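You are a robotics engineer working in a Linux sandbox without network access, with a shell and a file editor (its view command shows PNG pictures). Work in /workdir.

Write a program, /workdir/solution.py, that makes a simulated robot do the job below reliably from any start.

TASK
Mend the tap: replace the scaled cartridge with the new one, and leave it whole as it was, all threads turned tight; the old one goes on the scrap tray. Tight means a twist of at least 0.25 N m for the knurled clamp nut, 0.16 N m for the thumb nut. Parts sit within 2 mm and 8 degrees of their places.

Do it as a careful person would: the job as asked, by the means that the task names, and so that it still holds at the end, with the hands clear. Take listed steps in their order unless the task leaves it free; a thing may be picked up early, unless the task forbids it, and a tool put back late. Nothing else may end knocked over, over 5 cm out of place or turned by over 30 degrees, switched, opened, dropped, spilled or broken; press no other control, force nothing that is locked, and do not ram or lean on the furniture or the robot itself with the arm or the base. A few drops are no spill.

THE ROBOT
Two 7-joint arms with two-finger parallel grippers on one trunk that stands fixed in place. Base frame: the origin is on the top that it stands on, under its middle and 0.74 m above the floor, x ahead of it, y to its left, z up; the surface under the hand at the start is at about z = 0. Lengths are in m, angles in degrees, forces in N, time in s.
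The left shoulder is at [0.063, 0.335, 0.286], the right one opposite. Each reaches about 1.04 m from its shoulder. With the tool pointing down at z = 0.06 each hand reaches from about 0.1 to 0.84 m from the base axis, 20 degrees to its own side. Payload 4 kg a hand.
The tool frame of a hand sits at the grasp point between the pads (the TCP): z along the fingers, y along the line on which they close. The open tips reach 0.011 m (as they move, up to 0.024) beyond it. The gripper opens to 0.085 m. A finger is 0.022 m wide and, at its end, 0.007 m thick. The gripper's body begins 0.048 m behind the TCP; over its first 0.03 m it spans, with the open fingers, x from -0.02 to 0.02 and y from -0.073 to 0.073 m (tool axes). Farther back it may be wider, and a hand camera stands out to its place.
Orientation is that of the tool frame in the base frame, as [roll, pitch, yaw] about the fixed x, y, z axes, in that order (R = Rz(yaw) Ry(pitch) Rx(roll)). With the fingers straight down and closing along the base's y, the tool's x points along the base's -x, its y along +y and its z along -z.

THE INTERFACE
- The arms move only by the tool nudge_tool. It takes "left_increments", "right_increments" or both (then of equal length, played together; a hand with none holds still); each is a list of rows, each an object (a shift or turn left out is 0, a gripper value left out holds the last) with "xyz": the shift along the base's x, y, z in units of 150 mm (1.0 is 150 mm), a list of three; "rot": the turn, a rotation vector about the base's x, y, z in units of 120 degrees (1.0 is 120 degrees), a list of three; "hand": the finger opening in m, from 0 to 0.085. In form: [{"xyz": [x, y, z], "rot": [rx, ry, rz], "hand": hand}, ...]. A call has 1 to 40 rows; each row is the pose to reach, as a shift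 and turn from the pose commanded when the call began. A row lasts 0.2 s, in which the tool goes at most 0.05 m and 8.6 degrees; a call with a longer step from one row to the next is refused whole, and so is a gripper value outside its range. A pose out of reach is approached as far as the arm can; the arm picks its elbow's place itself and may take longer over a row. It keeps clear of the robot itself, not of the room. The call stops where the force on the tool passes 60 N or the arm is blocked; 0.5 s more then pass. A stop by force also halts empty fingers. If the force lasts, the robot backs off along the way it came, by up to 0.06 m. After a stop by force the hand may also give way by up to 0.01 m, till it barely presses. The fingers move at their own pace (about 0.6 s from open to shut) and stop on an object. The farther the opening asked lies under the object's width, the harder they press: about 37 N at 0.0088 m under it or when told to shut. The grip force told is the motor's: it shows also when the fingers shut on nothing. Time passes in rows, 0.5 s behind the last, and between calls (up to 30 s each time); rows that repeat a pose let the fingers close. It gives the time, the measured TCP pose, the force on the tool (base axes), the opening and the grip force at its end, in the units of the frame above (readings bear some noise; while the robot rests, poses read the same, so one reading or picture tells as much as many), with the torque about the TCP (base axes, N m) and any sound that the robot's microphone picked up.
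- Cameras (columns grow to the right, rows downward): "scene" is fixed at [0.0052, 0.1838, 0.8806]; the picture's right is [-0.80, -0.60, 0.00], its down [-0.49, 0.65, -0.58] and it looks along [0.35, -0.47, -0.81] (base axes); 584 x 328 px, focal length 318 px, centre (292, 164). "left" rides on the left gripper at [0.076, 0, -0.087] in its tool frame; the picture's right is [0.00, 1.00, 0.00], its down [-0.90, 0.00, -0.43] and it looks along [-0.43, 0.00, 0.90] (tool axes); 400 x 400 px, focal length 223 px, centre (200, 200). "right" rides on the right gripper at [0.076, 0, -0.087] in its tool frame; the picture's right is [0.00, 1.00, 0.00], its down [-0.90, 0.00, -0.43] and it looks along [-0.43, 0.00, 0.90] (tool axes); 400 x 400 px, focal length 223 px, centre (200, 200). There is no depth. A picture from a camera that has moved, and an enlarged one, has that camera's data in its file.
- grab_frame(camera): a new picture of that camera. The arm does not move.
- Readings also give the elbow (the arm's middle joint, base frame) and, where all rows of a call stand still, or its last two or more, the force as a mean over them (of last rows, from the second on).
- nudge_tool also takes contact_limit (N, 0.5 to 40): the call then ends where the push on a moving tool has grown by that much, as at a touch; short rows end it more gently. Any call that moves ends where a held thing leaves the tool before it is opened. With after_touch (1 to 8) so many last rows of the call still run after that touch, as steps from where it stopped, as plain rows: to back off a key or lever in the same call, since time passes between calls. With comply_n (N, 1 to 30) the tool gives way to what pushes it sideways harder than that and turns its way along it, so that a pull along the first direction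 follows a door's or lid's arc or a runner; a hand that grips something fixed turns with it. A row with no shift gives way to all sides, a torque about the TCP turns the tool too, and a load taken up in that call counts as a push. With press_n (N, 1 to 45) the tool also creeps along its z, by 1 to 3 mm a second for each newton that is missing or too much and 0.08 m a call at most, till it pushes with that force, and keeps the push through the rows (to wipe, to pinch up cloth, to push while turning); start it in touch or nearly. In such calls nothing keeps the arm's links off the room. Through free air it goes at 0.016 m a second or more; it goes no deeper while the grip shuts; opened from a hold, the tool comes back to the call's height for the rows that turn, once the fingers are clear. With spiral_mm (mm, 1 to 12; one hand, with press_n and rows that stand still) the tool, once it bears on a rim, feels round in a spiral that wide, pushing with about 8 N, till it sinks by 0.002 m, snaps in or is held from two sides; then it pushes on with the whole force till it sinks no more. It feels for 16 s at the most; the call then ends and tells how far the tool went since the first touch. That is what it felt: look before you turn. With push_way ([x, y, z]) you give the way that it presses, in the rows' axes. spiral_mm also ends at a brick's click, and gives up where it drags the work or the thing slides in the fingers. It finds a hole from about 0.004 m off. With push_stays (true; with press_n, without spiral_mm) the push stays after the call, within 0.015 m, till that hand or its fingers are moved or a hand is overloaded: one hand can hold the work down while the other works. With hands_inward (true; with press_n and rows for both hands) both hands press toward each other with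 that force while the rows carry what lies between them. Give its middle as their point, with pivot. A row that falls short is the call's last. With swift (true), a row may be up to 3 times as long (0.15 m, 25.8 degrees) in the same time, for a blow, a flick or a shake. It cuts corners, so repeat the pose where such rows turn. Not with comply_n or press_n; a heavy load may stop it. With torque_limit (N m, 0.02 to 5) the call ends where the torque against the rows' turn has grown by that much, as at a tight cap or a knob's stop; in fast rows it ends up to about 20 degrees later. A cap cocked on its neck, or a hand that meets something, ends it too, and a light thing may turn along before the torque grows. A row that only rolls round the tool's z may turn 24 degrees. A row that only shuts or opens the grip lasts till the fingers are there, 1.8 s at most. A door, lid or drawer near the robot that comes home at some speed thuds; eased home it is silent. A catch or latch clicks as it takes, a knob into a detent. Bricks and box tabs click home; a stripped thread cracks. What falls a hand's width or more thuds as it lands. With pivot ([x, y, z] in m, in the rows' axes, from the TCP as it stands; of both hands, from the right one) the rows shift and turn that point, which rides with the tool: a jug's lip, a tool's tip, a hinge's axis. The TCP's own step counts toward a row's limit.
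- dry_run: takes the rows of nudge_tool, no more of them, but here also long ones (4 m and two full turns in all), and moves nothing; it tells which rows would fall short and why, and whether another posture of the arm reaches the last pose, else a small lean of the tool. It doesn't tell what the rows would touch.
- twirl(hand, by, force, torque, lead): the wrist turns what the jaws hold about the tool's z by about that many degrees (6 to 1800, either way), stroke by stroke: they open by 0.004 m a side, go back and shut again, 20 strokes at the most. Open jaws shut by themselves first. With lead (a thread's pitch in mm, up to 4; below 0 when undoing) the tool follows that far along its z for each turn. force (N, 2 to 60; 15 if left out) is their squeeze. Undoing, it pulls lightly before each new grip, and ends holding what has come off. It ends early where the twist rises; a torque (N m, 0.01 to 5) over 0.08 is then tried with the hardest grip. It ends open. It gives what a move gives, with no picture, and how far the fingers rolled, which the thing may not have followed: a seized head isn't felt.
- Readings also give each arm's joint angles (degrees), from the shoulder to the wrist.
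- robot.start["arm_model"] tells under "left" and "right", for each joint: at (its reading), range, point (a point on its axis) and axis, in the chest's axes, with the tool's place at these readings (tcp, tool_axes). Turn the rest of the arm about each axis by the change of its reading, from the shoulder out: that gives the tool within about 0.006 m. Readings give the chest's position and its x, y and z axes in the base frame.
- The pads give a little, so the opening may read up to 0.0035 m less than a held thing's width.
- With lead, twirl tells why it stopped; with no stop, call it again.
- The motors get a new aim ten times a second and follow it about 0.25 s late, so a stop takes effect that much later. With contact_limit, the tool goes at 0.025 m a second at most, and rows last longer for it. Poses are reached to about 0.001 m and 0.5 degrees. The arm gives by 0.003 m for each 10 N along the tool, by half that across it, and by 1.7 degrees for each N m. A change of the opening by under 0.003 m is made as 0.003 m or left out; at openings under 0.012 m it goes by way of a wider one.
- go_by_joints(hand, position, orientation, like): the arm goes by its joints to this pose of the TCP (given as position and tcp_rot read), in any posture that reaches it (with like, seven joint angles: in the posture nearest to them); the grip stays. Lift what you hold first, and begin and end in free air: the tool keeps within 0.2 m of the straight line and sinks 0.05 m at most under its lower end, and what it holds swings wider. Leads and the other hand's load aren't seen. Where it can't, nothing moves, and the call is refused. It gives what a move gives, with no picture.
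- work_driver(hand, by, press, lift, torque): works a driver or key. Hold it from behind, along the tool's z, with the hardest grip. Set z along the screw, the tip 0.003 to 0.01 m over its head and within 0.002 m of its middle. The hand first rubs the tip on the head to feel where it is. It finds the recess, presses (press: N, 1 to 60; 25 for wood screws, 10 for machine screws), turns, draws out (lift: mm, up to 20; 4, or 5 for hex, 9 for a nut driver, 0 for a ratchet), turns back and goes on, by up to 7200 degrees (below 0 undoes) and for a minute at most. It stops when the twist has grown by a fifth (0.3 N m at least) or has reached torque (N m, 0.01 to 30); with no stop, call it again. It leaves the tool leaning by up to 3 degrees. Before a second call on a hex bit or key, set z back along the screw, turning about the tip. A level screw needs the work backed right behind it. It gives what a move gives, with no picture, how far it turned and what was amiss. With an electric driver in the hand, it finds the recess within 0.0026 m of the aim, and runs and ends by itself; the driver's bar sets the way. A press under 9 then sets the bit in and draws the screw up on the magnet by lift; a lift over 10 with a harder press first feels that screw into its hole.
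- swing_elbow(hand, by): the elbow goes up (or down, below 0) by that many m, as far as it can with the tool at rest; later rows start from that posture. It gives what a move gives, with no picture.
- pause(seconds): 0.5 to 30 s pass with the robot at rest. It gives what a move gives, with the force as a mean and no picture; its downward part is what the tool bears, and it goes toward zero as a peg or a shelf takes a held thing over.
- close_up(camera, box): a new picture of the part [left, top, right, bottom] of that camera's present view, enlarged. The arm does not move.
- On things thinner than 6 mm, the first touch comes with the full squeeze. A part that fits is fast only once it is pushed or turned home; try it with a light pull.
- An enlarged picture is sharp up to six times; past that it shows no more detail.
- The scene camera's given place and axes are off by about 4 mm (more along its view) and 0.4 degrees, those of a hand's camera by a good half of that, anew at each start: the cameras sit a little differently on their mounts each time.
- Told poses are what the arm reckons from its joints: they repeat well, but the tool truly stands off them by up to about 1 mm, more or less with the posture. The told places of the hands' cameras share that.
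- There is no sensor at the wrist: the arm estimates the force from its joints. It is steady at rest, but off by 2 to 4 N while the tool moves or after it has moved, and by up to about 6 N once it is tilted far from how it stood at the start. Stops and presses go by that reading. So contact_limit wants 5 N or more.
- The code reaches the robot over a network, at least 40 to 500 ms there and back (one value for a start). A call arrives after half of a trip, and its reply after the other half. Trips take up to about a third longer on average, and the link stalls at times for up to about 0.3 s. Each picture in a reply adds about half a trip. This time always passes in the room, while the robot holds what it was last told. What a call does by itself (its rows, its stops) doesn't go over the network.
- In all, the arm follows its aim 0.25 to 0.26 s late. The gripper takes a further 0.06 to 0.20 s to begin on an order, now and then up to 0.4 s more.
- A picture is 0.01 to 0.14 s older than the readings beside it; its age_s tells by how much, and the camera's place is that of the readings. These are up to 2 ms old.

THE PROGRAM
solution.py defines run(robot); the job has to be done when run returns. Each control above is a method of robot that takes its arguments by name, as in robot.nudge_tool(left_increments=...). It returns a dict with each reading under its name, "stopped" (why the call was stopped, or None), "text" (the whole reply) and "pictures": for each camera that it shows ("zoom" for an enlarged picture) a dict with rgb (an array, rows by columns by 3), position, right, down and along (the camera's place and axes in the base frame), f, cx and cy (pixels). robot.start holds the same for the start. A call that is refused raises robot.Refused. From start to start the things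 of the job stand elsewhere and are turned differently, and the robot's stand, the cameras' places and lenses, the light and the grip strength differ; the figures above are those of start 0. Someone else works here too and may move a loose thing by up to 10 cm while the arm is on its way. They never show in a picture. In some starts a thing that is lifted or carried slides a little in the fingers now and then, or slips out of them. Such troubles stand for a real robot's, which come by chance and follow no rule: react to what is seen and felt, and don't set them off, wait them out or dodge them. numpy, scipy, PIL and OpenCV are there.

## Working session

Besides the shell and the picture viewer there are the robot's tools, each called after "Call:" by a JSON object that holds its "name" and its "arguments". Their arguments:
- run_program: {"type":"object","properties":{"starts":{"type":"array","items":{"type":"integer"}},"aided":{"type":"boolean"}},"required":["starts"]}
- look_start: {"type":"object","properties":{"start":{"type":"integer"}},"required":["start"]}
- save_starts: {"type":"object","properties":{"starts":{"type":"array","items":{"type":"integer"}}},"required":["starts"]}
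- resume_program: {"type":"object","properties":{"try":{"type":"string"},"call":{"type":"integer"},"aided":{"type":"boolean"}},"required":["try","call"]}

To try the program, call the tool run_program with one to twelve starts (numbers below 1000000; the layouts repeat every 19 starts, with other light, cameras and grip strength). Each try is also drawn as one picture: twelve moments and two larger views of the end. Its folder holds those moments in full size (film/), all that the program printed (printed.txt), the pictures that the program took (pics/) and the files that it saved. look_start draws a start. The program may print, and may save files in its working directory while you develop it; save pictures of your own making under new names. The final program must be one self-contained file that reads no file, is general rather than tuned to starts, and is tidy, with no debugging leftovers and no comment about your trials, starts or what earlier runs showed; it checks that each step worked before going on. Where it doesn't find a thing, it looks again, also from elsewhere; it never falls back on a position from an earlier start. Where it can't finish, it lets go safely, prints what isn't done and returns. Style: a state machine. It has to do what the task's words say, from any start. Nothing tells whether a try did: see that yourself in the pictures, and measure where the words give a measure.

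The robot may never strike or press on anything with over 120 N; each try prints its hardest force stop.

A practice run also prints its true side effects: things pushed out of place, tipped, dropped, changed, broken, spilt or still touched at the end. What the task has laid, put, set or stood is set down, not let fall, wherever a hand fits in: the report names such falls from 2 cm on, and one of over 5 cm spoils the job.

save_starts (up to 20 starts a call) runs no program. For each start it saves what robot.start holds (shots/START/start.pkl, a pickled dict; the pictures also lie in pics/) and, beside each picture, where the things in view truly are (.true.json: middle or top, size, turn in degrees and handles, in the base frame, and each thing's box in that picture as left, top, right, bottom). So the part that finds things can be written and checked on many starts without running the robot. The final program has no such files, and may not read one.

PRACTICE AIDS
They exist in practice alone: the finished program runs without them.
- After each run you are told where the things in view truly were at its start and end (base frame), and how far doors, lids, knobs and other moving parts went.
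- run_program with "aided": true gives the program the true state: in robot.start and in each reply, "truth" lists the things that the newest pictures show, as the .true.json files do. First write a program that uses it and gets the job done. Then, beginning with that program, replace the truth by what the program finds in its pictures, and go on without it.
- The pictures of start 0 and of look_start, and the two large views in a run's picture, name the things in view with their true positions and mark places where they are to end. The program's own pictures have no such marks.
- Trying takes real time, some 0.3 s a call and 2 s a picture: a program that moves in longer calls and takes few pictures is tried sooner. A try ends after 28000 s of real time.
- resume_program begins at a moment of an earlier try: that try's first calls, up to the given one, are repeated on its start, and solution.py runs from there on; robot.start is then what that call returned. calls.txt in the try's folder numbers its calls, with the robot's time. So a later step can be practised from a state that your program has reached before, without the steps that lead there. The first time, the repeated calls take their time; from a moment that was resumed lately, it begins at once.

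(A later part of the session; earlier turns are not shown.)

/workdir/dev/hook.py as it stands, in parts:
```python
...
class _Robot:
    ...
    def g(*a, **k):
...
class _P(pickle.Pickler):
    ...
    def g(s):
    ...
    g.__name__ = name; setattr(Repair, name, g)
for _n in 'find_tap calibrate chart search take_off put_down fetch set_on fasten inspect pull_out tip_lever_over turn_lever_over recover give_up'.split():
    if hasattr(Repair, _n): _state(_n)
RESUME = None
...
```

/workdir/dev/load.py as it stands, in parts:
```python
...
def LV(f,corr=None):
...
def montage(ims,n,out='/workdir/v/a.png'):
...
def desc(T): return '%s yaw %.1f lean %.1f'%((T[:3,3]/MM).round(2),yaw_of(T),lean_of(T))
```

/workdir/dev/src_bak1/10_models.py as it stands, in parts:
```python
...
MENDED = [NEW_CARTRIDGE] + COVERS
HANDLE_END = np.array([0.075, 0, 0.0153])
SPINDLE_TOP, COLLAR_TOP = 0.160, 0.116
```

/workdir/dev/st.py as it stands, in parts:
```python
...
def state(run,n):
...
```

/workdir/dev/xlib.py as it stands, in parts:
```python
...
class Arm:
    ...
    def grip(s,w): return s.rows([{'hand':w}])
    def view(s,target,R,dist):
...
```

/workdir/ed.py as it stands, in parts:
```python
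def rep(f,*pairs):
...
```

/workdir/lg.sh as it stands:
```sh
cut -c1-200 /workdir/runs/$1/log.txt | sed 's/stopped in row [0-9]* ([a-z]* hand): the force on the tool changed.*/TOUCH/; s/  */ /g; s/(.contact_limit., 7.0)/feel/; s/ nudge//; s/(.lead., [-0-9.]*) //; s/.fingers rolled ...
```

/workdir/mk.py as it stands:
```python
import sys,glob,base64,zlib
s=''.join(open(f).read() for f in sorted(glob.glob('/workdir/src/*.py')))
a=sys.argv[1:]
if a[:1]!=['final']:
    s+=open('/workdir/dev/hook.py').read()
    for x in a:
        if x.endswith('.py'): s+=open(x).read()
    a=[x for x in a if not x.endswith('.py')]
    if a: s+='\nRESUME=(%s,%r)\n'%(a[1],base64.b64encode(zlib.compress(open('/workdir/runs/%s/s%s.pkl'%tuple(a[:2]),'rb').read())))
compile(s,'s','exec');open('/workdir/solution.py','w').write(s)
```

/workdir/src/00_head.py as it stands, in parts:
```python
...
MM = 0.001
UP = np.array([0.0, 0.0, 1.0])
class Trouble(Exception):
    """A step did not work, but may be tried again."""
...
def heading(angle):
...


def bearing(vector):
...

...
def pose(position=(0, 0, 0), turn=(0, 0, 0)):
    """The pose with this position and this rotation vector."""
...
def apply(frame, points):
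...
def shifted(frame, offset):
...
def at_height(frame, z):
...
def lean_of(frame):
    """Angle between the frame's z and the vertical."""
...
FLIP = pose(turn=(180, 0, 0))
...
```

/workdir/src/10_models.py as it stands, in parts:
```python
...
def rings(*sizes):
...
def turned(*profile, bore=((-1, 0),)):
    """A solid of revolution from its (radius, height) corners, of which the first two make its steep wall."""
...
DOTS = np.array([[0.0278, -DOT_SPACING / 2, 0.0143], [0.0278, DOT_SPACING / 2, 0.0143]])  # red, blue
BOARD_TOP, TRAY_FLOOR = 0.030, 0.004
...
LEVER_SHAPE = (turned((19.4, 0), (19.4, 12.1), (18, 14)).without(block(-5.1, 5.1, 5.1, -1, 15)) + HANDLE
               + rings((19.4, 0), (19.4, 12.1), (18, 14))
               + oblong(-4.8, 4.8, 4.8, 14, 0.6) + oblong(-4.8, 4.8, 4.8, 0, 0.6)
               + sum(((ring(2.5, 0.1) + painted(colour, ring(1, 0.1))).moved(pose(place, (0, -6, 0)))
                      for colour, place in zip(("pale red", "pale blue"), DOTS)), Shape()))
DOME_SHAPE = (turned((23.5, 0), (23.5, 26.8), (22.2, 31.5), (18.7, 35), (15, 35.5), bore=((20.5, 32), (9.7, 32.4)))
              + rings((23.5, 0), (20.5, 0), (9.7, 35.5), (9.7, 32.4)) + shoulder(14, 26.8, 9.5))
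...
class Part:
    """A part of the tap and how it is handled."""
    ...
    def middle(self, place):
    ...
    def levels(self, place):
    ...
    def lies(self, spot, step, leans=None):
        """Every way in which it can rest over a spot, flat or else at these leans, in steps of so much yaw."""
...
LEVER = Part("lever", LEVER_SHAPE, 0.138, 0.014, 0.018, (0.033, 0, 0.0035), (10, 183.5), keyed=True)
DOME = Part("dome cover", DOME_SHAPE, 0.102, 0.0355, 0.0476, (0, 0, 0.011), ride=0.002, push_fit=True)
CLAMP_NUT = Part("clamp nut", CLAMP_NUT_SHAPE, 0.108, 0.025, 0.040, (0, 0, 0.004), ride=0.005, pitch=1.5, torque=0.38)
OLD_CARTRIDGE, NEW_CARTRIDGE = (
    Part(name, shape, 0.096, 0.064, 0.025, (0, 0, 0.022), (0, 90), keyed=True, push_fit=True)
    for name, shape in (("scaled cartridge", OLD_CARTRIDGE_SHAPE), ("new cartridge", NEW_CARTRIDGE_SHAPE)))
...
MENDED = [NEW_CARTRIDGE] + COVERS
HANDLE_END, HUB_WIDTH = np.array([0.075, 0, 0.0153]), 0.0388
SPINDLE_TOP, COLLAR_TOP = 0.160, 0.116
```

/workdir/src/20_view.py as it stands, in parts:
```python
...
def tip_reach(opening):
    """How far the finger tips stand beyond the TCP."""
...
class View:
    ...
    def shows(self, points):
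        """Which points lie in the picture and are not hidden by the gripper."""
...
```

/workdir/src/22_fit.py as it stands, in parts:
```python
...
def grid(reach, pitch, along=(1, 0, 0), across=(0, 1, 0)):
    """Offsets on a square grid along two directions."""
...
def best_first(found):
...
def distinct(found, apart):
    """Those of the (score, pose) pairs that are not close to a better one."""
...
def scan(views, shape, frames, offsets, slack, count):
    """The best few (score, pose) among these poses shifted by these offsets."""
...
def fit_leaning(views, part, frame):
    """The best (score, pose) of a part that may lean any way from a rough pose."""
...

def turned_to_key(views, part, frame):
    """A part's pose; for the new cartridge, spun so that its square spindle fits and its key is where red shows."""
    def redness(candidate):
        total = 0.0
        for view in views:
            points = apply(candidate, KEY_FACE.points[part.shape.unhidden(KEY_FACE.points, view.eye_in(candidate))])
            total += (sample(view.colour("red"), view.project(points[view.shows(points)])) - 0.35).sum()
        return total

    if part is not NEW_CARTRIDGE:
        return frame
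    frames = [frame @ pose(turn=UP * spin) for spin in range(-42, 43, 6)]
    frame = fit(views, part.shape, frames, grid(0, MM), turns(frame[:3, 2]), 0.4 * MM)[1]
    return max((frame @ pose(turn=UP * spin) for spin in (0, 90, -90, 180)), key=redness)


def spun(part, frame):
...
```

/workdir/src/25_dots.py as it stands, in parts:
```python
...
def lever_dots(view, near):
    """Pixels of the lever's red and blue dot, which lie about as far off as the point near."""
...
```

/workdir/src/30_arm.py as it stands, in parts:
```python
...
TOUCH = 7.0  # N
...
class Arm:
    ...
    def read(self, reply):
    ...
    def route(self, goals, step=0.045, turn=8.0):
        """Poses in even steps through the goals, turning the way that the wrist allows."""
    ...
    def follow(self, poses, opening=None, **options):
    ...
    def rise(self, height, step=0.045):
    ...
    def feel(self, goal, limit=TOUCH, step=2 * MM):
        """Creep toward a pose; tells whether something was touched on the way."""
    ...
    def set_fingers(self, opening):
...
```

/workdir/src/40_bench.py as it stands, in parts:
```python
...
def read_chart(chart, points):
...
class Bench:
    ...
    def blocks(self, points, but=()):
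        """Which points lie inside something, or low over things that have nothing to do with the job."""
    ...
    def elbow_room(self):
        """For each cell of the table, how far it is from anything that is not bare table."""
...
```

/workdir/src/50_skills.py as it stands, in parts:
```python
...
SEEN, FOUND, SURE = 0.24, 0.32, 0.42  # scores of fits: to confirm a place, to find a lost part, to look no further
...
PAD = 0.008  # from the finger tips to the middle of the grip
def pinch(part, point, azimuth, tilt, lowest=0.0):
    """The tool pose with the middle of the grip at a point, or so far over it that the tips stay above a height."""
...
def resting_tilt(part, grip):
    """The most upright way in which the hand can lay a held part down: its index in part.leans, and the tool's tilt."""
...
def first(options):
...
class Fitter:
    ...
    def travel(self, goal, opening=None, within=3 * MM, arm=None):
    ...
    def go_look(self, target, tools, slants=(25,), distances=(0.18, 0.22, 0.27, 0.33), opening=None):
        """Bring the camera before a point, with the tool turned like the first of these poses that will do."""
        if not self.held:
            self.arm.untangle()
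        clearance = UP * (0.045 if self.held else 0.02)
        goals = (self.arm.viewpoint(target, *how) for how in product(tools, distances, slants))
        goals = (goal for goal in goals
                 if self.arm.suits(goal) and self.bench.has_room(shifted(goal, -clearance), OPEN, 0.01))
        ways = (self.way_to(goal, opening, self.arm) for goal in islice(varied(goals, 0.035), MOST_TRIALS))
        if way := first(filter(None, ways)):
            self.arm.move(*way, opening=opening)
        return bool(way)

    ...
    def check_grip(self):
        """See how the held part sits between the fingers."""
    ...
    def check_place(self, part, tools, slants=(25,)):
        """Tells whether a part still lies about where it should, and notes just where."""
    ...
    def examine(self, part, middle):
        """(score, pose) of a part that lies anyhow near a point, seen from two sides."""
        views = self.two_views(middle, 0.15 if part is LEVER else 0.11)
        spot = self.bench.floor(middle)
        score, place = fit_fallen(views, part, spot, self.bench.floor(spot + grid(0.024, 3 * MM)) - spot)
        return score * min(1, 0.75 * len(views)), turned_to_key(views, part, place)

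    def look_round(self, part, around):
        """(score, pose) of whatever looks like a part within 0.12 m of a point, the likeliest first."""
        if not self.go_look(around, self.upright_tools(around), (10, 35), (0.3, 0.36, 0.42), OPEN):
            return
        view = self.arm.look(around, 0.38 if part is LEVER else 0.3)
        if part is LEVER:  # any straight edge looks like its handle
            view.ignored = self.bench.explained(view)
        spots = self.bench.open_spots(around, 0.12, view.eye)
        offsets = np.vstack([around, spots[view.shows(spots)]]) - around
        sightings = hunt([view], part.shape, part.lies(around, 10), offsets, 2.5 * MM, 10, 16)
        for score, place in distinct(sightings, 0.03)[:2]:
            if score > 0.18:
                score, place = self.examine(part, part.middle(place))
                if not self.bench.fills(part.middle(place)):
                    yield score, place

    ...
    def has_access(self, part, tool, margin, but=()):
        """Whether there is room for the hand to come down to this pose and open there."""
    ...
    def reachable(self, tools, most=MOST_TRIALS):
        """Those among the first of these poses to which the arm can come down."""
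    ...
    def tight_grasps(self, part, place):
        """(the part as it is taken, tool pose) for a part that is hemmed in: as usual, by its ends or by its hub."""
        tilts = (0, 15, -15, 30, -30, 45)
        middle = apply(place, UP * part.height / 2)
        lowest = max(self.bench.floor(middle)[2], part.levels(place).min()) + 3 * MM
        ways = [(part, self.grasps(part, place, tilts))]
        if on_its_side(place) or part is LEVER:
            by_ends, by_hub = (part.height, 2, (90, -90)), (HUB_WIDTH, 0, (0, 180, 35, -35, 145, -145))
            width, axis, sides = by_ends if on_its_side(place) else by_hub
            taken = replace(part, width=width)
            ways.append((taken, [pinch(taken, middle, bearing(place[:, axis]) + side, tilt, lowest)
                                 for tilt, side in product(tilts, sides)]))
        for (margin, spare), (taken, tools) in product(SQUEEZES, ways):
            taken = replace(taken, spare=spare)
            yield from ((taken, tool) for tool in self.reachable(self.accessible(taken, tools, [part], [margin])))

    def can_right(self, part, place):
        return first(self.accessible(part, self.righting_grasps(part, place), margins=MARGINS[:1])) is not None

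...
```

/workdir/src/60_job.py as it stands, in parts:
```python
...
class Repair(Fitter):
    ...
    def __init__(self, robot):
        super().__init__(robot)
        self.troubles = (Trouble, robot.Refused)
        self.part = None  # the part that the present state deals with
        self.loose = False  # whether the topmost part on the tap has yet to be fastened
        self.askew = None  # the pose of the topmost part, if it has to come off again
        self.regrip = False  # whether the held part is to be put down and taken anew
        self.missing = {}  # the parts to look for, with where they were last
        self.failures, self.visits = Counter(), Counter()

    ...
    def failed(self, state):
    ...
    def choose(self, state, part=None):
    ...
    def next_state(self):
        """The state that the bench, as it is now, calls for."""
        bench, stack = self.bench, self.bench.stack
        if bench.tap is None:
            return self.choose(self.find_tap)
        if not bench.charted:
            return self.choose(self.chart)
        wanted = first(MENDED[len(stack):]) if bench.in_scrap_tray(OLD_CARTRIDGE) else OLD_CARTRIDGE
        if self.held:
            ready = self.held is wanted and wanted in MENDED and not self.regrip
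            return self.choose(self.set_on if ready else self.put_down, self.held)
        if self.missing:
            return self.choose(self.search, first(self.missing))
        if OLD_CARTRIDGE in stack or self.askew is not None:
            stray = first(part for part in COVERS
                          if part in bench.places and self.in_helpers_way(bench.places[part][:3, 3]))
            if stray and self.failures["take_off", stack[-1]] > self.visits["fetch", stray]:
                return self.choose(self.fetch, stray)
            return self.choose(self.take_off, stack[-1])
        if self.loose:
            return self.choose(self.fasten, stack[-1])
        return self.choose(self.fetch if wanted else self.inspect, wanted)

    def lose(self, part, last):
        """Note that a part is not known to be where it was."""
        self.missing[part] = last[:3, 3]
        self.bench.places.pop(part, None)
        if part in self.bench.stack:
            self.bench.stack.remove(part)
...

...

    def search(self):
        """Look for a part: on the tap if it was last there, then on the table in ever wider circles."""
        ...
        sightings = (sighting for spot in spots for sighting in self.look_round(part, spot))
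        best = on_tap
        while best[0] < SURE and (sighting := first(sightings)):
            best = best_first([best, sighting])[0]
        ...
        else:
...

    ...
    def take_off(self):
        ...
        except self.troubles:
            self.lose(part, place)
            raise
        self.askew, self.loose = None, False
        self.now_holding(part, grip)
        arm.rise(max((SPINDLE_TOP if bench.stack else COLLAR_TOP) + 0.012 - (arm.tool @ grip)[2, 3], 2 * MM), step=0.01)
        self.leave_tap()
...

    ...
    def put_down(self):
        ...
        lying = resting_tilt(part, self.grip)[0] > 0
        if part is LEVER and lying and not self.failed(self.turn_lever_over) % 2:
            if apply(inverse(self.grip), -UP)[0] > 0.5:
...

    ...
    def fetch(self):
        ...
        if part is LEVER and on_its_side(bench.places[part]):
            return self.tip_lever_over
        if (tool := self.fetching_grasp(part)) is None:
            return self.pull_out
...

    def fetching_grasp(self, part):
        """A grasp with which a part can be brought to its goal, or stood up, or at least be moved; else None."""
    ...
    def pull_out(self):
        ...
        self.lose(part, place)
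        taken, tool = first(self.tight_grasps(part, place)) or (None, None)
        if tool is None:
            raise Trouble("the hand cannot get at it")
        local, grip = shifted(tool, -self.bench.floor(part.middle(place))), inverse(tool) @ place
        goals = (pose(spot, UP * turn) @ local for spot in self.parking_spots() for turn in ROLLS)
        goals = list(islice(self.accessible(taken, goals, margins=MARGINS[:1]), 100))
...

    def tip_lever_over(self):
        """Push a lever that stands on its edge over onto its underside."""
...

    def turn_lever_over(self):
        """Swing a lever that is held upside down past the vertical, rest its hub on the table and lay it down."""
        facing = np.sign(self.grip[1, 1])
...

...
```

View /workdir/v/a.png

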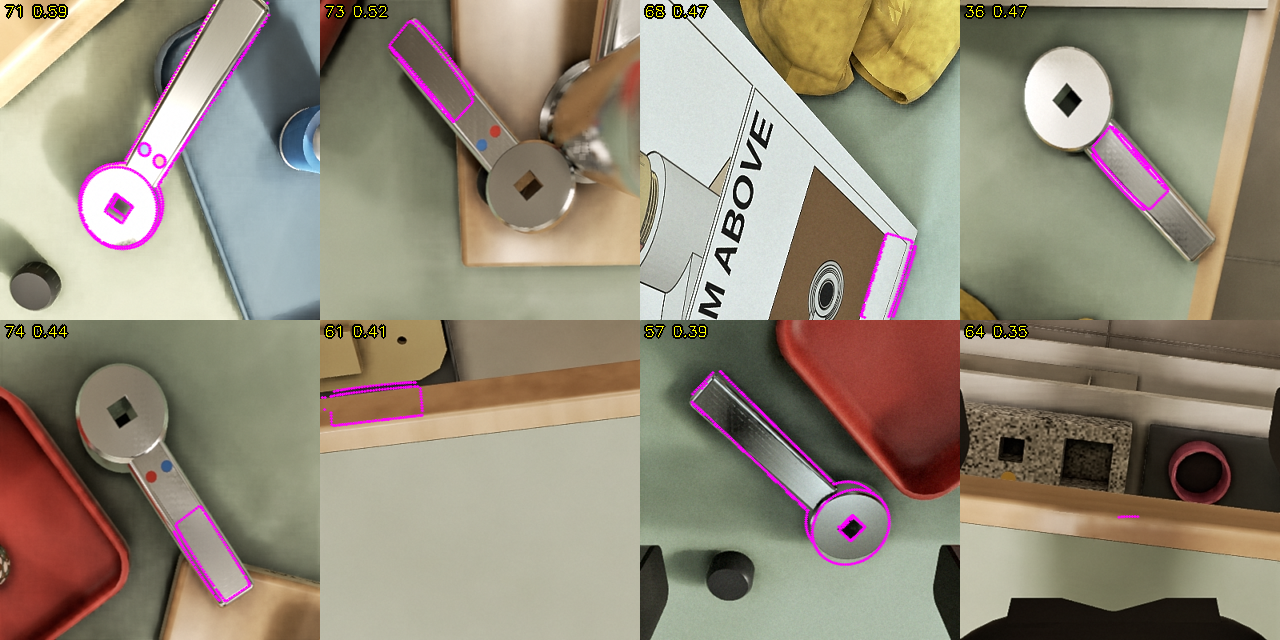

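```bash
cd /workdir && rm -rf dev/src_bak3 && cp -r src dev/src_bak3 && cat ed.py && python - <<'EOF'
from ed import rep
rep('10','''DOME_SHAPE = (turned((23.5, 0)''','''HUB_SHAPE = turned((19.4, 0), (19.4, 13)) + rings((19.4, 0), (19, 13), (5.4, 0), (5.4, 13))
DOME_SHAPE = (turned((23.5, 0)''',
'''DOME = Part("dome''','''HUB = Part("lever's hub", HUB_SHAPE, LEVER.seat, LEVER.height, 0.0388, (0, 0, 0))
DOME = Part("dome''',
'''HANDLE_END, HUB_WIDTH = np.array([0.075, 0, 0.0153]), 0.0388''','''HANDLE_END = np.array([0.075, 0, 0.0153])''')
rep('22','''def turned_to_key(''','''def fits_by_hub(views, spot):
    """(score, pose) pairs for a lever that leans anyhow near a spot, each begun with a likely pose of its hub."""
    offsets = np.vstack([grid(0.06, 4 * MM) + UP * raised for raised in np.arange(0, 0.045, 6 * MM)])
    hubs = scan(views, HUB_SHAPE, HUB.lies(spot * (1, 1, 0), 30, (0, 30, 60)), offsets, 2 * MM, 30)
    for _, rough in distinct(hubs, 0.015)[:2]:
        hub = fit_leaning(views, HUB, rough)[1]
        for side in (hub, hub @ pose(UP * HUB.height, (180, 0, 0))):
            rough = scan(views, LEVER_SHAPE, spun(LEVER, side), grid(0, MM), 2 * MM, 1)[0][1]
            score, frame = fit_leaning(views, LEVER, rough)
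            if -4 * MM < LEVER.levels(frame).min() < BOARD_TOP + 6 * MM:
                yield score, frame


def turned_to_key(''')
rep('50',('''        return score * min(1, 0.75 * len(views)), turned''','''
    def look_round'''),'''        if part is LEVER and score < 0.45:
            score, place = best_first([(score, place), *fits_by_hub(views, spot)])[0]
        in_view = sum(view.shows(apply(place, part.shape.points)).mean() for view in views)
        return score * min(1, 0.75 * in_view), turned_to_key(views, part, place)
''',
'''            if score > 0.18:
                score, place = self.examine''','''            if score > (0.11 if part is LEVER else 0.18):
                score, place = self.examine''',
'(HUB_WIDTH, 0,','(HUB.width, 0,',
'''    def can_right(self''','''    def drags(self, part, place):
        """(tool pose, shift) for drawing a part along under the shut finger tips, first those that end in the open."""
        tips, points = replace(part, width=0, spare=0), apply(place, part.shape.points)
        top = np.r_[apply(place, UP * part.height / 2)[:2], points[:, 2].max() + PAD]
        room = self.bench.elbow_room()
        ways = np.array([0.09 * heading(angle) for angle in range(0, 360, 10)])
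        for way in ways[np.argsort(-read_chart(room, top + ways))]:
            steps = np.linspace(0, 1, 5)[:, None] * way
            clear = self.bench.blocks(points + steps[:, None], [part]).mean(1).max() < 0.06
            if clear and read_chart(room, top + way) > 0.015:
                tools = (pinch(tips, top, bearing(way) + side, 0) for side in (90, -90, 0, 180))
                tools = (tool for tool in tools
                         if all(self.has_access(tips, shifted(tool, step), MM, [part]) for step in steps))
                yield from ((tool, way) for tool in self.reachable(tools))

    def can_right(self''')
rep('60','''        self.failures, self.visits''','''        self.unchecked = []  # the parts that a mishap may have shifted
        self.failures, self.visits''',
'''        if self.missing:
            return self.choose(self.search''','''        if self.unchecked:
            return self.choose(self.review, self.unchecked.pop())
        if self.missing:
            return self.choose(self.search''',
'''    def search(self):''','''    def review(self):
        """See whether a part still lies where it did."""
        if self.part in self.bench.places and not self.check_place(self.part, []):
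            self.lose(self.part, self.bench.places[self.part])
        return self.next_state()

    def search(self):''',
'''lying and not self.failed(self.turn_lever_over) % 2:''','''lying and self.failed(self.turn_lever_over) < self.visits["fetch", part]:''',
'''            return self.tip_lever_over
''','''            return self.drag_out if first(self.drags(part, bench.places[part])) else self.pull_out
''',
'''        self.lose(part, place)
        taken, tool = first(self.tight_grasps(part, place)) or (None, None)
        if tool is None:
            raise Trouble("the hand cannot get at it")
''','''        taken, tool = first(self.tight_grasps(part, place)) or (None, None)
        if tool is None:
            return self.drag_out
        self.lose(part, place)
''',
('''    def tip_lever_over(self):''','''
    def turn_lever_over'''),'''    def drag_out(self):
        """Rest the shut finger tips on a part that cannot be gripped as it lies, and draw it into the open."""
        part, arm = self.part, self.arm
        place = self.bench.places[part]
        self.lose(part, place)
        tool, way = first(self.drags(part, place)) or (None, None)
        if tool is None:
            raise Trouble("the hand cannot get at it")
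        self.travel(shifted(tool, UP * 0.03), 0.0)
        if arm.feel(shifted(tool, -UP * 0.02), step=3 * MM):
            arm.follow(arm.route([shifted(arm.tool, way)], 3 * MM), press_n=TOUCH, push_way=[0, 0, -1])
        arm.rise(0.05)
        return self.next_state()
''',
'''        if not self.held:
            arm.set_fingers(max(''','''        if not self.held:
            self.unchecked = list(self.bench.places)
            arm.set_fingers(max(''')
EOF
sed -i 's/pull_out tip_lever_over/pull_out drag_out review/' dev/hook.py; python mk.py final && python dev/lint.py; sed -n '/def examine/,/def look_round/p' src/50_skills.py; sed -n '/def drag_out/,/def turn_lever_over/p' src/60_job.py; grep -n "def on_its_side" -A3 src/*.py
```

```text
def rep(f,*pairs):
    import glob
    f=glob.glob('/workdir/src/%s*'%f)[0] if '/' not in f else f
    s=open(f).read()
    for a,b in zip(pairs[::2],pairs[1::2]):
        if isinstance(a,tuple):
            i=s.index(a[0]);j=s.index(a[1],i) if a[1] else len(s);s=s[:i]+b+s[j:]
        else:
            assert s.count(a)==1,(s.count(a),a);s=s.replace(a,b)
    open(f,'w').write(s)
unused top ['run']
Trouble unused []
Shape unused []
Part unused []
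View unused []
Arm unused []
Bench unused []
Fitter unused []
Repair unused []
attrs set, unread set()
2030 lines; [178, 64, 0, 0]
    def examine(self, part, middle):
        """(score, pose) of a part that lies anyhow near a point, seen from two sides."""
        views = self.two_views(middle, 0.15 if part is LEVER else 0.11)
        spot = self.bench.floor(middle)
        score, place = fit_fallen(views, part, spot, self.bench.floor(spot + grid(0.024, 3 * MM)) - spot)
        if part is LEVER and score < 0.45:
            score, place = best_first([(score, place), *fits_by_hub(views, spot)])[0]
        in_view = sum(view.shows(apply(place, part.shape.points)).mean() for view in views)
        return score * min(1, 0.75 * in_view), turned_to_key(views, part, place)

    def look_round(self, part, around):
    def drag_out(self):
        """Rest the shut finger tips on a part that cannot be gripped as it lies, and draw it into the open."""
        part, arm = self.part, self.arm
        place = self.bench.places[part]
        self.lose(part, place)
        tool, way = first(self.drags(part, place)) or (None, None)
        if tool is None:
            raise Trouble("the hand cannot get at it")
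        self.travel(shifted(tool, UP * 0.03), 0.0)
        if arm.feel(shifted(tool, -UP * 0.02), step=3 * MM):
            arm.follow(arm.route([shifted(arm.tool, way)], 3 * MM), press_n=TOUCH, push_way=[0, 0, -1])
        arm.rise(0.05)
        return self.next_state()

    def turn_lever_over(self):
src/00_head.py:86:def on_its_side(frame):
src/00_head.py-87-    return 45 < lean_of(frame) < 135
src/00_head.py-88-
src/00_head.py-89-
```

```bash
cd /workdir && python - <<'EOF'
from ed import rep
rep('60',('''        if part is LEVER and lying and self.failed''','''        if part is OLD_CARTRIDGE and (tool := self.scrap'''),'',
'''        if tool is None:
            return self.next_state()
        above =''','''        if tool is None:
            upside_down = part is LEVER and resting_tilt(part, self.grip)[0] > 0
            hub_ahead = self.grip[2, 0] < -0.5
            return self.turn_lever_over if upside_down and hub_ahead else self.next_state()
        above =''',
'''        facing = np.sign(self.grip[1, 1])
        point = apply''','''        self.check_grip()
        facing = np.sign(self.grip[1, 1])
        point = apply''',
'''        lying = resting_tilt(part, self.grip)[0] > 0
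''','',
'if tool is None and lying:','if tool is None and resting_tilt(part, self.grip)[0] > 0:')
rep('50','np.argsort(-read_chart(room, top + ways))','np.argsort(-read_chart(room, top + ways) - np.abs(ways @ place[:3, 2]))',
'for drawing a part along under the shut finger tips, first those that end in the open.','for drawing a part into the open under the shut finger tips, the best first.')
EOF
python mk.py final && python dev/lint.py | tail -1; cat > dev/t5.py <<'EOF'
exec(open('/workdir/dev/load.py').read());exec(open('/workdir/dev/st.py').read())
cases=pickle.load(open('dev/lset.pkl','rb'))
import time
for i in (60,65,73,74,79,50,54,29):
    c=cases[i];j=state(c['run'],c['n']);T=c['T'];j.bench.places[LEVER]=T;j.part=LEVER;j.bench.uneven=np.zeros_like(j.bench.bare)
    t=time.time();g=j.fetching_grasp(LEVER);tg=first(j.tight_grasps(LEVER,T));d=first(j.drags(LEVER,T))
    print(i,c['run'],desc(T),'\n  fetch',None if g is None else desc(g@FLIP),'\n  tight',tg and (tg[0].width,desc(tg[1]@FLIP)),'\n  drag',d and (desc(d[0]@FLIP),d[1]),'%.1fs'%(time.time()-t))
EOF
python dev/t5.py
```

```text
2029 lines; [177, 63, 0, 0]
60 049_start73 [ 214.54 -103.59   19.76] yaw -173.7 lean 34.1 
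  fetch None 
  tight None 
  drag ('[ 212.26 -100.39   65.68] yaw -70.0 lean 0.0', array([0.0846, 0.0308, 0.    ])) 0.8s
65 049_start74 [275.75 -39.35  42.95] yaw 148.1 lean 39.7 
  fetch None 
  tight (0.0388, '[274.86 -34.97  63.13] yaw -169.5 lean 0.0') 
  drag ('[274.86 -34.97  89.45] yaw 80.0 lean 0.0', array([ 0.0886, -0.0156,  0.    ])) 0.4s
73 049_start78 [328.67 135.76  49.51] yaw 177.4 lean 23.3 
  fetch [282.26 137.86  64.71] yaw -2.3 lean 45.0 
  tight (0.018, '[282.26 137.86  64.71] yaw -2.3 lean 45.0') 
  drag None 0.4s
74 049_start78 [149.14 207.54   4.16] yaw 1.8 lean 16.8 
  fetch None 
  tight (0.018, '[179.59 211.88  37.48] yaw -177.0 lean 0.0') 
  drag ('[147.9  209.14  64.69] yaw -170.0 lean 0.0', array([-0.0886, -0.0156,  0.    ])) 0.7s
79 049_start82 [ 238.61 -151.04   34.74] yaw 139.0 lean 16.1 
  fetch None 
  tight (0.0388, '[ 235.47 -142.45   58.24] yaw -75.7 lean 30.0') 
  drag None 0.5s
50 046_start63 [ 272.29 -144.88   43.44] yaw -12.9 lean 176.5 
  fetch None 
  tight (0.018, '[ 194.27 -127.03   57.91] yaw -12.9 lean 15.0') 
  drag None 0.6s
54 046_start71 [287.4  -30.71  44.32] yaw -5.4 lean 176.5 
  fetch None 
  tight (0.0388, '[290.31 -28.78  57.86] yaw -150.4 lean 15.0') 
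  drag None 0.4s
29 036_start42 [327.9  182.3   33.36] yaw -144.0 lean 10.0 
  fetch None 
  tight (0.0388, '[330.75 181.66  57.86] yaw -179.0 lean 15.0') 
  drag ('[326.92 181.59  74.51] yaw 120.0 lean 0.0', array([0.0779, 0.045 , 0.    ])) 0.4s
```

```bash
cd /workdir && sed -i 's/hub_ahead = self.grip\[2, 0\] < -0.5/hub_ahead = self.grip[2, 0] < -0.4/' src/60_job.py && python mk.py 049_start73 566
```

```text
(no output)
```

Call:
{"name": "resume_program", "arguments": {"try": "049_start73", "call": 566}}

```text
start 73: the program ran to its end; ended at 3477 s after 935 calls; force stops 0; side effects: none; picture: runs/050_start73/film.png
truly, at the start (base frame, m): new cartridge middle [0.173, -0.038, 0.036], turned -97.0 degrees; tap lever middle [0.17, -0.19, 0.149], turned -90.0 degrees; dome cover middle [0.208, -0.19, 0.12], turned -90.0 degrees; thumb nut middle [0.208, -0.19, 0.159], turned -90.0 degrees; scrap tray middle [0.204, -0.371, 0.014], turned 161.0 degrees; mixer tap leaflet middle [0.464, -0.228, 0.133], turned -82.0 degrees; yellow whale t-shirt middle [0.504, -0.597, 0.033], its own corners (two of the hem, then the upper outer ends) [[0.592, -0.562, 0.013], [0.51, -0.557, 0.002], [0.427, -0.529, 0.004], [0.539, -0.689, 0.001]], the middle of its top edge [0.423, -0.635, 0.006], 21% lying open; folded blue t-shirt middle [0.494, 0.194, 0.03], turned 91.0 degrees; folded grey t-shirt middle [0.498, 0.201, 0.01], turned 89.0 degrees
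truly, at the end (base frame, m): new cartridge middle [0.207, -0.189, 0.128], turned -88.0 degrees; tap lever middle [0.175, -0.106, 0.015], turned -82.0 degrees; dome cover middle [0.208, -0.189, 0.12], turned 155.0 degrees; thumb nut middle [0.329, 0.055, 0.007], turned 139.0 degrees; scaled cartridge middle [0.202, -0.371, 0.036], turned -133.0 degrees; scrap tray middle [0.204, -0.371, 0.014], turned 161.0 degrees; folded blue t-shirt middle [0.494, 0.194, 0.03], turned 91.0 degrees; folded grey t-shirt middle [0.498, 0.201, 0.01], turned 89.0 degrees; toothbrush stand middle [0.56, 0.085, -0.264], turned -90.0 degrees; mixer tap leaflet middle [0.464, -0.228, 0.133], turned -82.0 degrees
#607 drag_out (lever): the hand cannot get at it
#743 search (lever): it was not found
#768 drag_out (lever): the hand cannot get at it
#785 drag_out (lever): the hand cannot get at it
#945 pull_out (lever): the fingers did not close on it
#1122 drag_out (lever): the hand cannot get at it
#1326 drag_out (lever): the hand cannot get at it
#1454 pull_out (lever): the fingers did not close on it
       ~~~~~~~~~~~~^^^^^^^^^^^^^^^^^^^^^^^^^^
  File "solution.py", line 1294, in examine
    views = self.two_views(middle, 0.15 if part is LEVER else 0.11)
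  File "solution.py", line 1204, in two_views
    return [self.arm.look(target, size) for rolls in (nearer, -nearer)
            ~~~~~~~~~~~~~^^^^^^^^^^^^^^
  File "solution.py", line 2060, in _l
    v = _look(s, *a, **k); _N[1] += 1; v.n = _N[1]
  File "solution.py", line 921, in look
    picture = self.robot.close_up(camera=self.name, box=box)["pictures"]["zoom"]
              ~~~~~~~~~~~~~~~~~~~^^^^^^^^^^^^^^^^^^^^^^^^^^^
  File "solution.py", line 2044, in f
    assert _N[0] < 1500, 'cap'
           ^^^^^^^^^^^^
AssertionError: cap
```

```bash
cd /workdir; sh lg.sh $(ls runs | tail -1) | grep -v 'fit_leaning\|fit_fallen hunt\|dry\|find_tray\|check_tap' | cut -c1-150 | head -50
```

```text
== #566 t0 recover lever
== #568 t1016 review scaled cartridge
 check_place fit p[1] 0.50 [ 204.3 -371.8 3. ] y136.6 l0.1 0.2s
== #571 t1021 review thumb nut
 check_place fit p[2] 0.44 [330. 55.4 0.1] y-75.0 l0.4 0.1s
== #574 t1026 search lever
 measure fit p[5, 6] 0.09 [ 204.8 -191.5 137.6] y179.5 l2.2 1.2s
 look_round hunt p[7] 0.11 [ 210.5 -102. 19.4] y-162.2 l90.0 3.2s
 fit_fallen fit p[8, 9] 0.41 [ 213. -100. 22.] y7.6 l176.5 0.5s
== #593 t1068 fetch lever
== #593 t1068 pull_out lever
== #593 t1068 drag_out lever
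 #597 l feel [ 212.8 -102.6 50. ] F [ 2.1 -0.7 4. ] M0.13 w0.0 
== #598 t1089 search lever
 look_round hunt p[10] 0.16 [209.6 -99.5 15.1] y6.0 l176.5 3.3s
 fit_fallen fit p[11, 12] 0.49 [ 213.2 -101.6 17.5] y5.8 l176.5 0.5s
== #607 t1104 fetch lever
== #607 t1104 pull_out lever
== #607 t1104 drag_out lever
!! TROUBLE the hand cannot get at it
== #607 t1104 recover lever
== #608 t1112 review scaled cartridge
 check_place fit p[13] 0.54 [ 204.7 -371.5 3. ] y136.9 l0.1 0.2s
== #613 t1122 review thumb nut
 check_place fit p[14] 0.44 [329.8 55.3 0.1] y-70.4 l0.4 0.1s
== #616 t1127 search lever
 look_round hunt p[15] 0.16 [325.8 -72.6 19.4] y-79.7 l90.0 3.6s
 fit_fallen fit p[16, 17] 0.22 [ 364.3 -120.9 19.7] y-83.1 l176.5 0.4s
 fit_fallen fit p[18, 19] 0.21 [ 341.5 -115.3 20.3] y-78.8 l90.0 0.4s
 look_round hunt p[20] 0.01 [ -89.5 -102.2 19.4] y88.2 l90.0 3.1s
 look_round hunt p[21] 0.13 [ 147.5 -298.1 19.4] y-108.6 l90.0 3.2s
 fit_fallen fit p[22, 23] 0.16 [ 125.2 -373.3 18.6] y72.2 l90.0 0.4s
 fit_fallen fit p[24, 25] 0.15 [ 143.3 -321.1 19.2] y-107.6 l90.0 0.4s
 look_round hunt p[26] 0.14 [52.3 98.7 19.4] y-31.9 l90.0 3.1s
 fit_fallen fit p[27, 28] 0.05 [110.9 90.6 14.7] y96.7 l176.5 0.5s
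 look_round hunt p[29] 0.13 [ 370.3 -201.3 23.4] y98.4 l90.0 1.9s
 fit_fallen fit p[30, 31] 0.21 [ 364.3 -117.6 18. ] y97.9 l176.5 0.5s
 fit_fallen fit p[32, 33] 0.25 [355.7 -50. 18.4] y98.1 l176.5 0.5s
 look_round hunt p[34] 0.00 [ -89.5 -429.2 19.4] y90.3 l90.0 3.4s
 look_round hunt p[35] 0.19 [104. -58.2 15.1] y-94.8 l176.5 3.2s
 fit_fallen fit p[36, 37] 0.17 [116.6 -61.6 19.2] y85.0 l90.0 0.5s
 fit_fallen fit p[38, 39] 0.16 [143.7 19. 21.8] y-100.4 l90.0 0.5s
 look_round hunt p[40] 0.12 [ 308.1 -337. 15.1] y70.4 l176.5 2.0s
 fit_fallen fit p[41, 42] 0.21 [ 273.3 -407.2 20.2] y122.3 l90.0 0.4s
 look_round hunt p[43] 0.28 [490.7 106.5 19.4] y0.3 l90.0 2.8s
 fit_fallen fit p[44, 45] 0.12 [527.9 102.5 18.6] y-163.4 l90.0 0.4s
 fit_fallen fit p[46, 47] 0.12 [454.6 96.2 19.8] y16.1 l90.0 0.4s
!! TROUBLE it was not found
== #743 t1420 recover lever
== #744 t1431 chart 
```

```bash
cd /workdir && python - <<'EOF'
from ed import rep
rep('60','''        if arm.feel(shifted(tool, -UP * 0.02), step=3 * MM):
            arm.follow(arm.route([shifted(arm.tool, way)]''','''        if arm.feel(at_height(tool, tip_reach(0)), step=3 * MM):
            arm.follow(arm.route([shifted(arm.tool, way)]''',
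'''        self.missing[part] = last[:3, 3]''','''        self.missing[part] = part.middle(last)''',
'''        best = on_tap
''','''        best = self.examine(part, last) if part is LEVER and last[2] < 0.06 and on_tap[0] < FOUND else on_tap
''')
rep('50','''            clear = self.bench.blocks(points + steps[:, None], [part]).mean(1).max() < 0.06
            if clear and read_chart''','''            caught = self.bench.blocks(points + steps[:, None], [part]).mean(1)
            if caught.max() < caught[0] + 0.08 and read_chart''')
rep('/workdir/dev/hook.py',"_N[0] < 1500","_N[0] < (RESUME[0] + 260 if RESUME else 950)")
EOF
cat > dev/t6.py <<'EOF'
exec(open('/workdir/dev/load.py').read());exec(open('/workdir/dev/st.py').read())
j=state('050_start73',598);j.part=LEVER
for p in ((8,9),(11,12)):
    V=[LV('050_start73/p%d'%k) for k in p];j.two_views=lambda *a:V
    s,T=j.examine(LEVER,np.array([0.18,-0.103,0.012]));d=first(j.drags(LEVER,T));print(s,desc(T),d and (desc(d[0]@FLIP),d[1]))
    print([(round(s,2),desc(T)) for s,T in fits_by_hub(V,np.array([0.18,-0.103,0]))])
EOF
python dev/t6.py; python mk.py 049_start73 566
```

```text
0.5833933451924711 [ 214.78 -103.4    19.3 ] yaw -174.0 lean 34.0 ('[ 212.36 -100.32   65.2 ] yaw -80.0 lean 0.0', array([0.0886, 0.0156, 0.    ]))
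[(0.58, '[ 214.78 -103.4    19.3 ] yaw -174.0 lean 34.0'), (0.49, '[ 214.99 -103.23   18.56] yaw -176.2 lean 33.4')]
0.4935472440981981 [ 213.17 -101.59   17.51] yaw 5.8 lean 176.5 ('[ 212.75 -101.63   42.93] yaw -50.0 lean 0.0', array([0.0689, 0.0579, 0.    ]))
[(0.57, '[ 214.11 -100.26   16.65] yaw -173.4 lean 18.6'), (0.46, '[ 214.25 -100.82   16.74] yaw -171.9 lean 17.8')]
```

```bash
cd /workdir && sed -n 1,28p src/25_dots.py && python - <<'EOF'
exec(open('/workdir/dev/load.py').read())
cases=pickle.load(open('dev/lset.pkl','rb'))
out={True:[],False:[]}
for i,c in enumerate(cases):
    if c['sc']>0.43 and len(c['pairs'])==1:
        V=[LV('%s/p%d'%(c['run'],k)) for k in c['pairs'][0]];T=c['T']
        out[bool(lean_of(T)>90)].append(sum(lever_dots(v,apply(T,DOTS.mean(0))) is not None for v in V))
print('upside down',out[True],'\nright way up',out[False])
V=[LV('050_start73/p%d'%k) for k in (11,12)];print([lever_dots(v,np.array([0.185,-0.104,0.005])) is not None for v in V])
EOF
```

```text
# ---------------------------------------------------------------- calibrating a hand camera

def round_spots(view, colour, radius):
    """Middles of the round patches of a colour whose radius is about so many pixels."""
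    likeness = view.colour(colour)
    contours, _ = cv2.findContours((likeness > 0.5).astype(np.uint8), cv2.RETR_LIST, cv2.CHAIN_APPROX_NONE)
    gx, gy = view.gradients()
    spots = []
    for contour in contours:
        area = cv2.contourArea(contour)
        if len(contour) < 8 or not 0.35 < area / (np.pi * radius ** 2) < 1.7:
            continue
        middle, (short, long), _ = cv2.fitEllipse(contour)
        if short < 0.55 * long or abs(area / (np.pi * short * long / 4) - 1) > 0.1:
            continue
        rim = contour[:, 0].astype(float)
        outward = unit(rim - middle)
        steps = np.linspace(-3, 3, 25)
        places = rim[:, None] + steps[:, None] * outward[:, None]
        slope = norm(sample(gx, places) * outward[:, None, :1] + sample(gy, places) * outward[:, None, 1:])
        rim += outward * steps[slope.argmax(1), None]
        spots.append(np.array(cv2.fitEllipse(rim.astype(np.float32))[0]))
    return spots


def lever_dots(view, near):
    """Pixels of the lever's red and blue dot, which lie about as far off as the point near."""
    scale = view.scale(near)
upside down [0, 0, 0, 0, 0, 0, 0, 0, 0, 0, 0, 0, 0, 0, 0, 0, 0, 1, 0, 0] 
right way up [2, 1, 2, 2, 1, 2, 1, 2, 2, 1, 2, 1, 1, 1, 1, 2, 2, 2, 2, 2, 2, 2, 1, 2]
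[True, True]
```

```bash
cd /workdir && python - <<'EOF'
exec(open('/workdir/dev/load.py').read())
cases=pickle.load(open('dev/lset.pkl','rb'))
for i,c in enumerate(cases):
    if c['sc']>0.43 and len(c['pairs'])==1 and lean_of(c['T'])>90:
        V=[LV('%s/p%d'%(c['run'],k)) for k in c['pairs'][0]];T=c['T']
        d=[lever_dots(v,apply(T,DOTS.mean(0))) for v in V]
        if any(x is not None for x in d): print(i,c['run'],c['pairs'],d);montage([v.rgb for v in V],2)
EOF
sh lg.sh 049_start75 | sed -n '/fetch lever/,/fasten lever/p' | grep -v 'fit_leaning\|fit_fallen hunt\|dry\|find_tray\|check_tap' | cut -c1-120 | head -40
```

```text
71 049_start75 [[31, 32]] [None, array([[192.5247, 207.536 ],
       [217.3424, 204.6895]])]
== #531 t962 fetch lever
== #531 t962 pull_out lever
 #538 l feel [359.4 -7.9 25.5] F [0.8 0.5 1. ] M0.03 w51.1 
 #539 l [359.4 -7.9 25.5] F [0.6 1.1 0.6] M-0.02 w35.9 
 #543 l feel [394. 212. 23.7] F [0.9 0.7 1.7] M0.01 w35.9 TOUCH
== #545 t986 search lever
 look_round hunt p[87] 0.47 [393.1 210.7 15.1] y42.4 l176.5 4.1s
 fit_fallen fit p[88, 89] 0.60 [393.5 211.5 2.8] y-137.2 l10.0 0.7s
== #554 t1003 fetch lever
 check_place fit p[90] 0.62 [393.6 211.5 2.8] y-137.3 l10.0 0.3s
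 #565 l feel [368.7 187.6 25.8] F [ 0.3 1. -0.1] M-0.10 w34.4 
 #566 l [368.7 187.6 25.8] F [0.6 0.9 0.1] M-0.07 w18.8 
== #567 t1025 set_on lever
 check_grip fit p[93] 0.58 [ 285.8 -138.8 218.1] y-178.3 l0.1 0.2s
 check_grip fit p[93] 0.63 [ 285.7 -138.8 218.3] y-178.2 l0.8 0.3s
 grip [34.49 0. 23.02] pitch -9.9 spin 180.0 -> [34.46 -0.39 22.89] pitch -9.2 spin -179.9 None
 #580 l feel [ 277.7 -138.1 165.8] F [-0.8 1.5 4.8] M0.03 w18.8 
== #582 t1044 fasten lever
```

View /workdir/v/a.png

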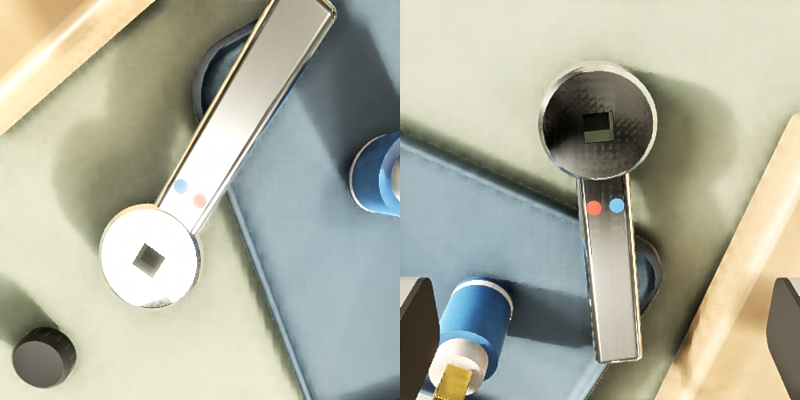

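```bash
cd /workdir && sed -i 's/        if part is LEVER and score < 0.45:/        if part is LEVER:/' src/50_skills.py && python mk.py 049_start73 566
```

```text
(no output)
```

Call:
{"name": "resume_program", "arguments": {"try": "049_start73", "call": 566}}

```text
start 73: the program ran to its end; ended at 1395 s after 261 calls; force stops 0; side effects: none; picture: runs/051_start73/film.png
truly, at the start (base frame, m): new cartridge middle [0.173, -0.038, 0.036], turned -97.0 degrees; tap lever middle [0.17, -0.19, 0.149], turned -90.0 degrees; dome cover middle [0.208, -0.19, 0.12], turned -90.0 degrees; thumb nut middle [0.208, -0.19, 0.159], turned -90.0 degrees; scrap tray middle [0.204, -0.371, 0.014], turned 161.0 degrees; mixer tap leaflet middle [0.464, -0.228, 0.133], turned -82.0 degrees; yellow whale t-shirt middle [0.504, -0.597, 0.033], its own corners (two of the hem, then the upper outer ends) [[0.592, -0.562, 0.013], [0.51, -0.557, 0.002], [0.427, -0.529, 0.004], [0.539, -0.689, 0.001]], the middle of its top edge [0.423, -0.635, 0.006], 21% lying open; folded blue t-shirt middle [0.494, 0.194, 0.03], turned 91.0 degrees; folded grey t-shirt middle [0.498, 0.201, 0.01], turned 89.0 degrees
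truly, at the end (base frame, m): new cartridge middle [0.207, -0.189, 0.128], turned -88.0 degrees; tap lever middle [0.175, -0.105, 0.018], turned -89.0 degrees; dome cover middle [0.208, -0.189, 0.12], turned 155.0 degrees; scaled cartridge middle [0.202, -0.371, 0.036], turned -133.0 degrees; scrap tray middle [0.204, -0.371, 0.014], turned 161.0 degrees; spare mixer tap middle [0.191, -0.189, 0.058], turned -89.0 degrees
#743 pull_out (lever): the fingers did not close on it
, self.arm) for goal in islice(varied(goals, 0.035), MOST_TRIALS))
            ~~~~~~~~~~~^^^^^^^^^^^^^^^^^^^^^^^^^
  File "solution.py", line 1156, in way_to
    return first(filter(arm.can_go, (lifted([arm.tool, *way]) for way in arm.ways(goal))))
  File "solution.py", line 1109, in first
    return next(iter(options), None)
  File "solution.py", line 803, in can_go
    return "fall short" not in self.robot.dry_run(**self.rows(thinned))["text"]
                               ~~~~~~~~~~~~~~~~~~^^^^^^^^^^^^^^^^^^^^^^
  File "solution.py", line 2044, in f
    assert _N[0] < (RESUME[0] + 260 if RESUME else 950), 'cap'
           ^^^^^^^^^^^^^^^^^^^^^^^^^^^^^^^^^^^^^^^^^^^^
AssertionError: cap
```

```bash
cd /workdir; sh lg.sh $(ls runs | tail -1) | grep -v 'fit_leaning\|fit_fallen hunt\|dry\|find_tray\|check_tap' | cut -c1-150 | sed -n 6,36p
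```

```text
== #574 t1026 search lever
 measure fit p[5, 6] 0.08 [ 210.8 -190. 137.9] y-179.7 l5.7 1.3s
 look_round hunt p[7] 0.10 [ 209.6 -101.3 19.4] y-166.7 l90.0 3.3s
 look_round hunt p[8] 0.13 [-134.3 -225. 15.1] y-89.2 l176.5 3.9s
 fit_fallen fit p[9, 10] 0.17 [-158.8 -253.1 15.3] y-91.5 l176.5 0.5s
 fit_fallen fit p[11] 0.30 [-156.9 -112.4 7.7] y-91.9 l176.5 0.2s
 look_round hunt p[12] 0.21 [-137.3 -365.7 15.1] y90.8 l176.5 3.2s
 fit_fallen fit p[13, 14] 0.26 [-144. -415.7 2.4] y101.5 l90.0 0.5s
 fit_fallen fit p[15, 16] 0.34 [-145. -393.8 7.6] y-160.0 l90.0 0.4s
 look_round hunt p[17] 0.18 [-159.6 211.2 19.4] y-82.7 l90.0 2.8s
 fit_fallen fit p[18] 0.17 [-161. 139.5 15.6] y-87.9 l176.5 0.2s
 fit_fallen fit p[19, 20] 0.19 [-131.5 24.2 20.3] y6.5 l90.0 0.5s
 look_round hunt p[21] 0.02 [ 312.2 -463.1 19.4] y95.9 l90.0 2.6s
 look_round hunt p[22] 0.32 [523.3 103. 19.4] y-176.7 l90.0 3.0s
 fit_fallen fit p[23, 24] 0.16 [527.1 103.7 17.5] y-167.6 l90.0 0.4s
 fit_fallen fit p[25, 26] 0.15 [515.6 101.8 19.8] y36.2 l90.0 0.4s
== #730 t1297 fetch lever
== #730 t1297 pull_out lever
 #742 l feel [-156.3 -393.5 25.6] F [ 1.3 0.2 -1.1] M0.01 w29.6 
 #743 l [-156.3 -393.5 25.6] F [ 1.2 -0.2 -1. ] M0.02 w0.0 
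!! TROUBLE the fingers did not close on it
== #743 t1329 recover lever
== #745 t1334 review scaled cartridge
 check_place fit p[27] 0.00 [ 192.5 -383.7 3. ] y132.3 l0.1 0.0s
== #766 t1334 review thumb nut
 check_place fit p[28] 0.47 [330. 55.5 0.1] y-53.9 l0.4 0.1s
== #770 t1348 search lever
 fit_fallen fit p[29, 30] 0.16 [-146.4 -454.5 20.3] y91.8 l90.0 0.4s
 look_round hunt p[31] 0.08 [ -17.3 -535.5 19.4] y96.3 l90.0 2.5s
 look_round hunt p[32] 0.11 [ 204.3 -231.7 49.4] y-179.4 l90.0 3.4s
Traceback (most recent call last):
```

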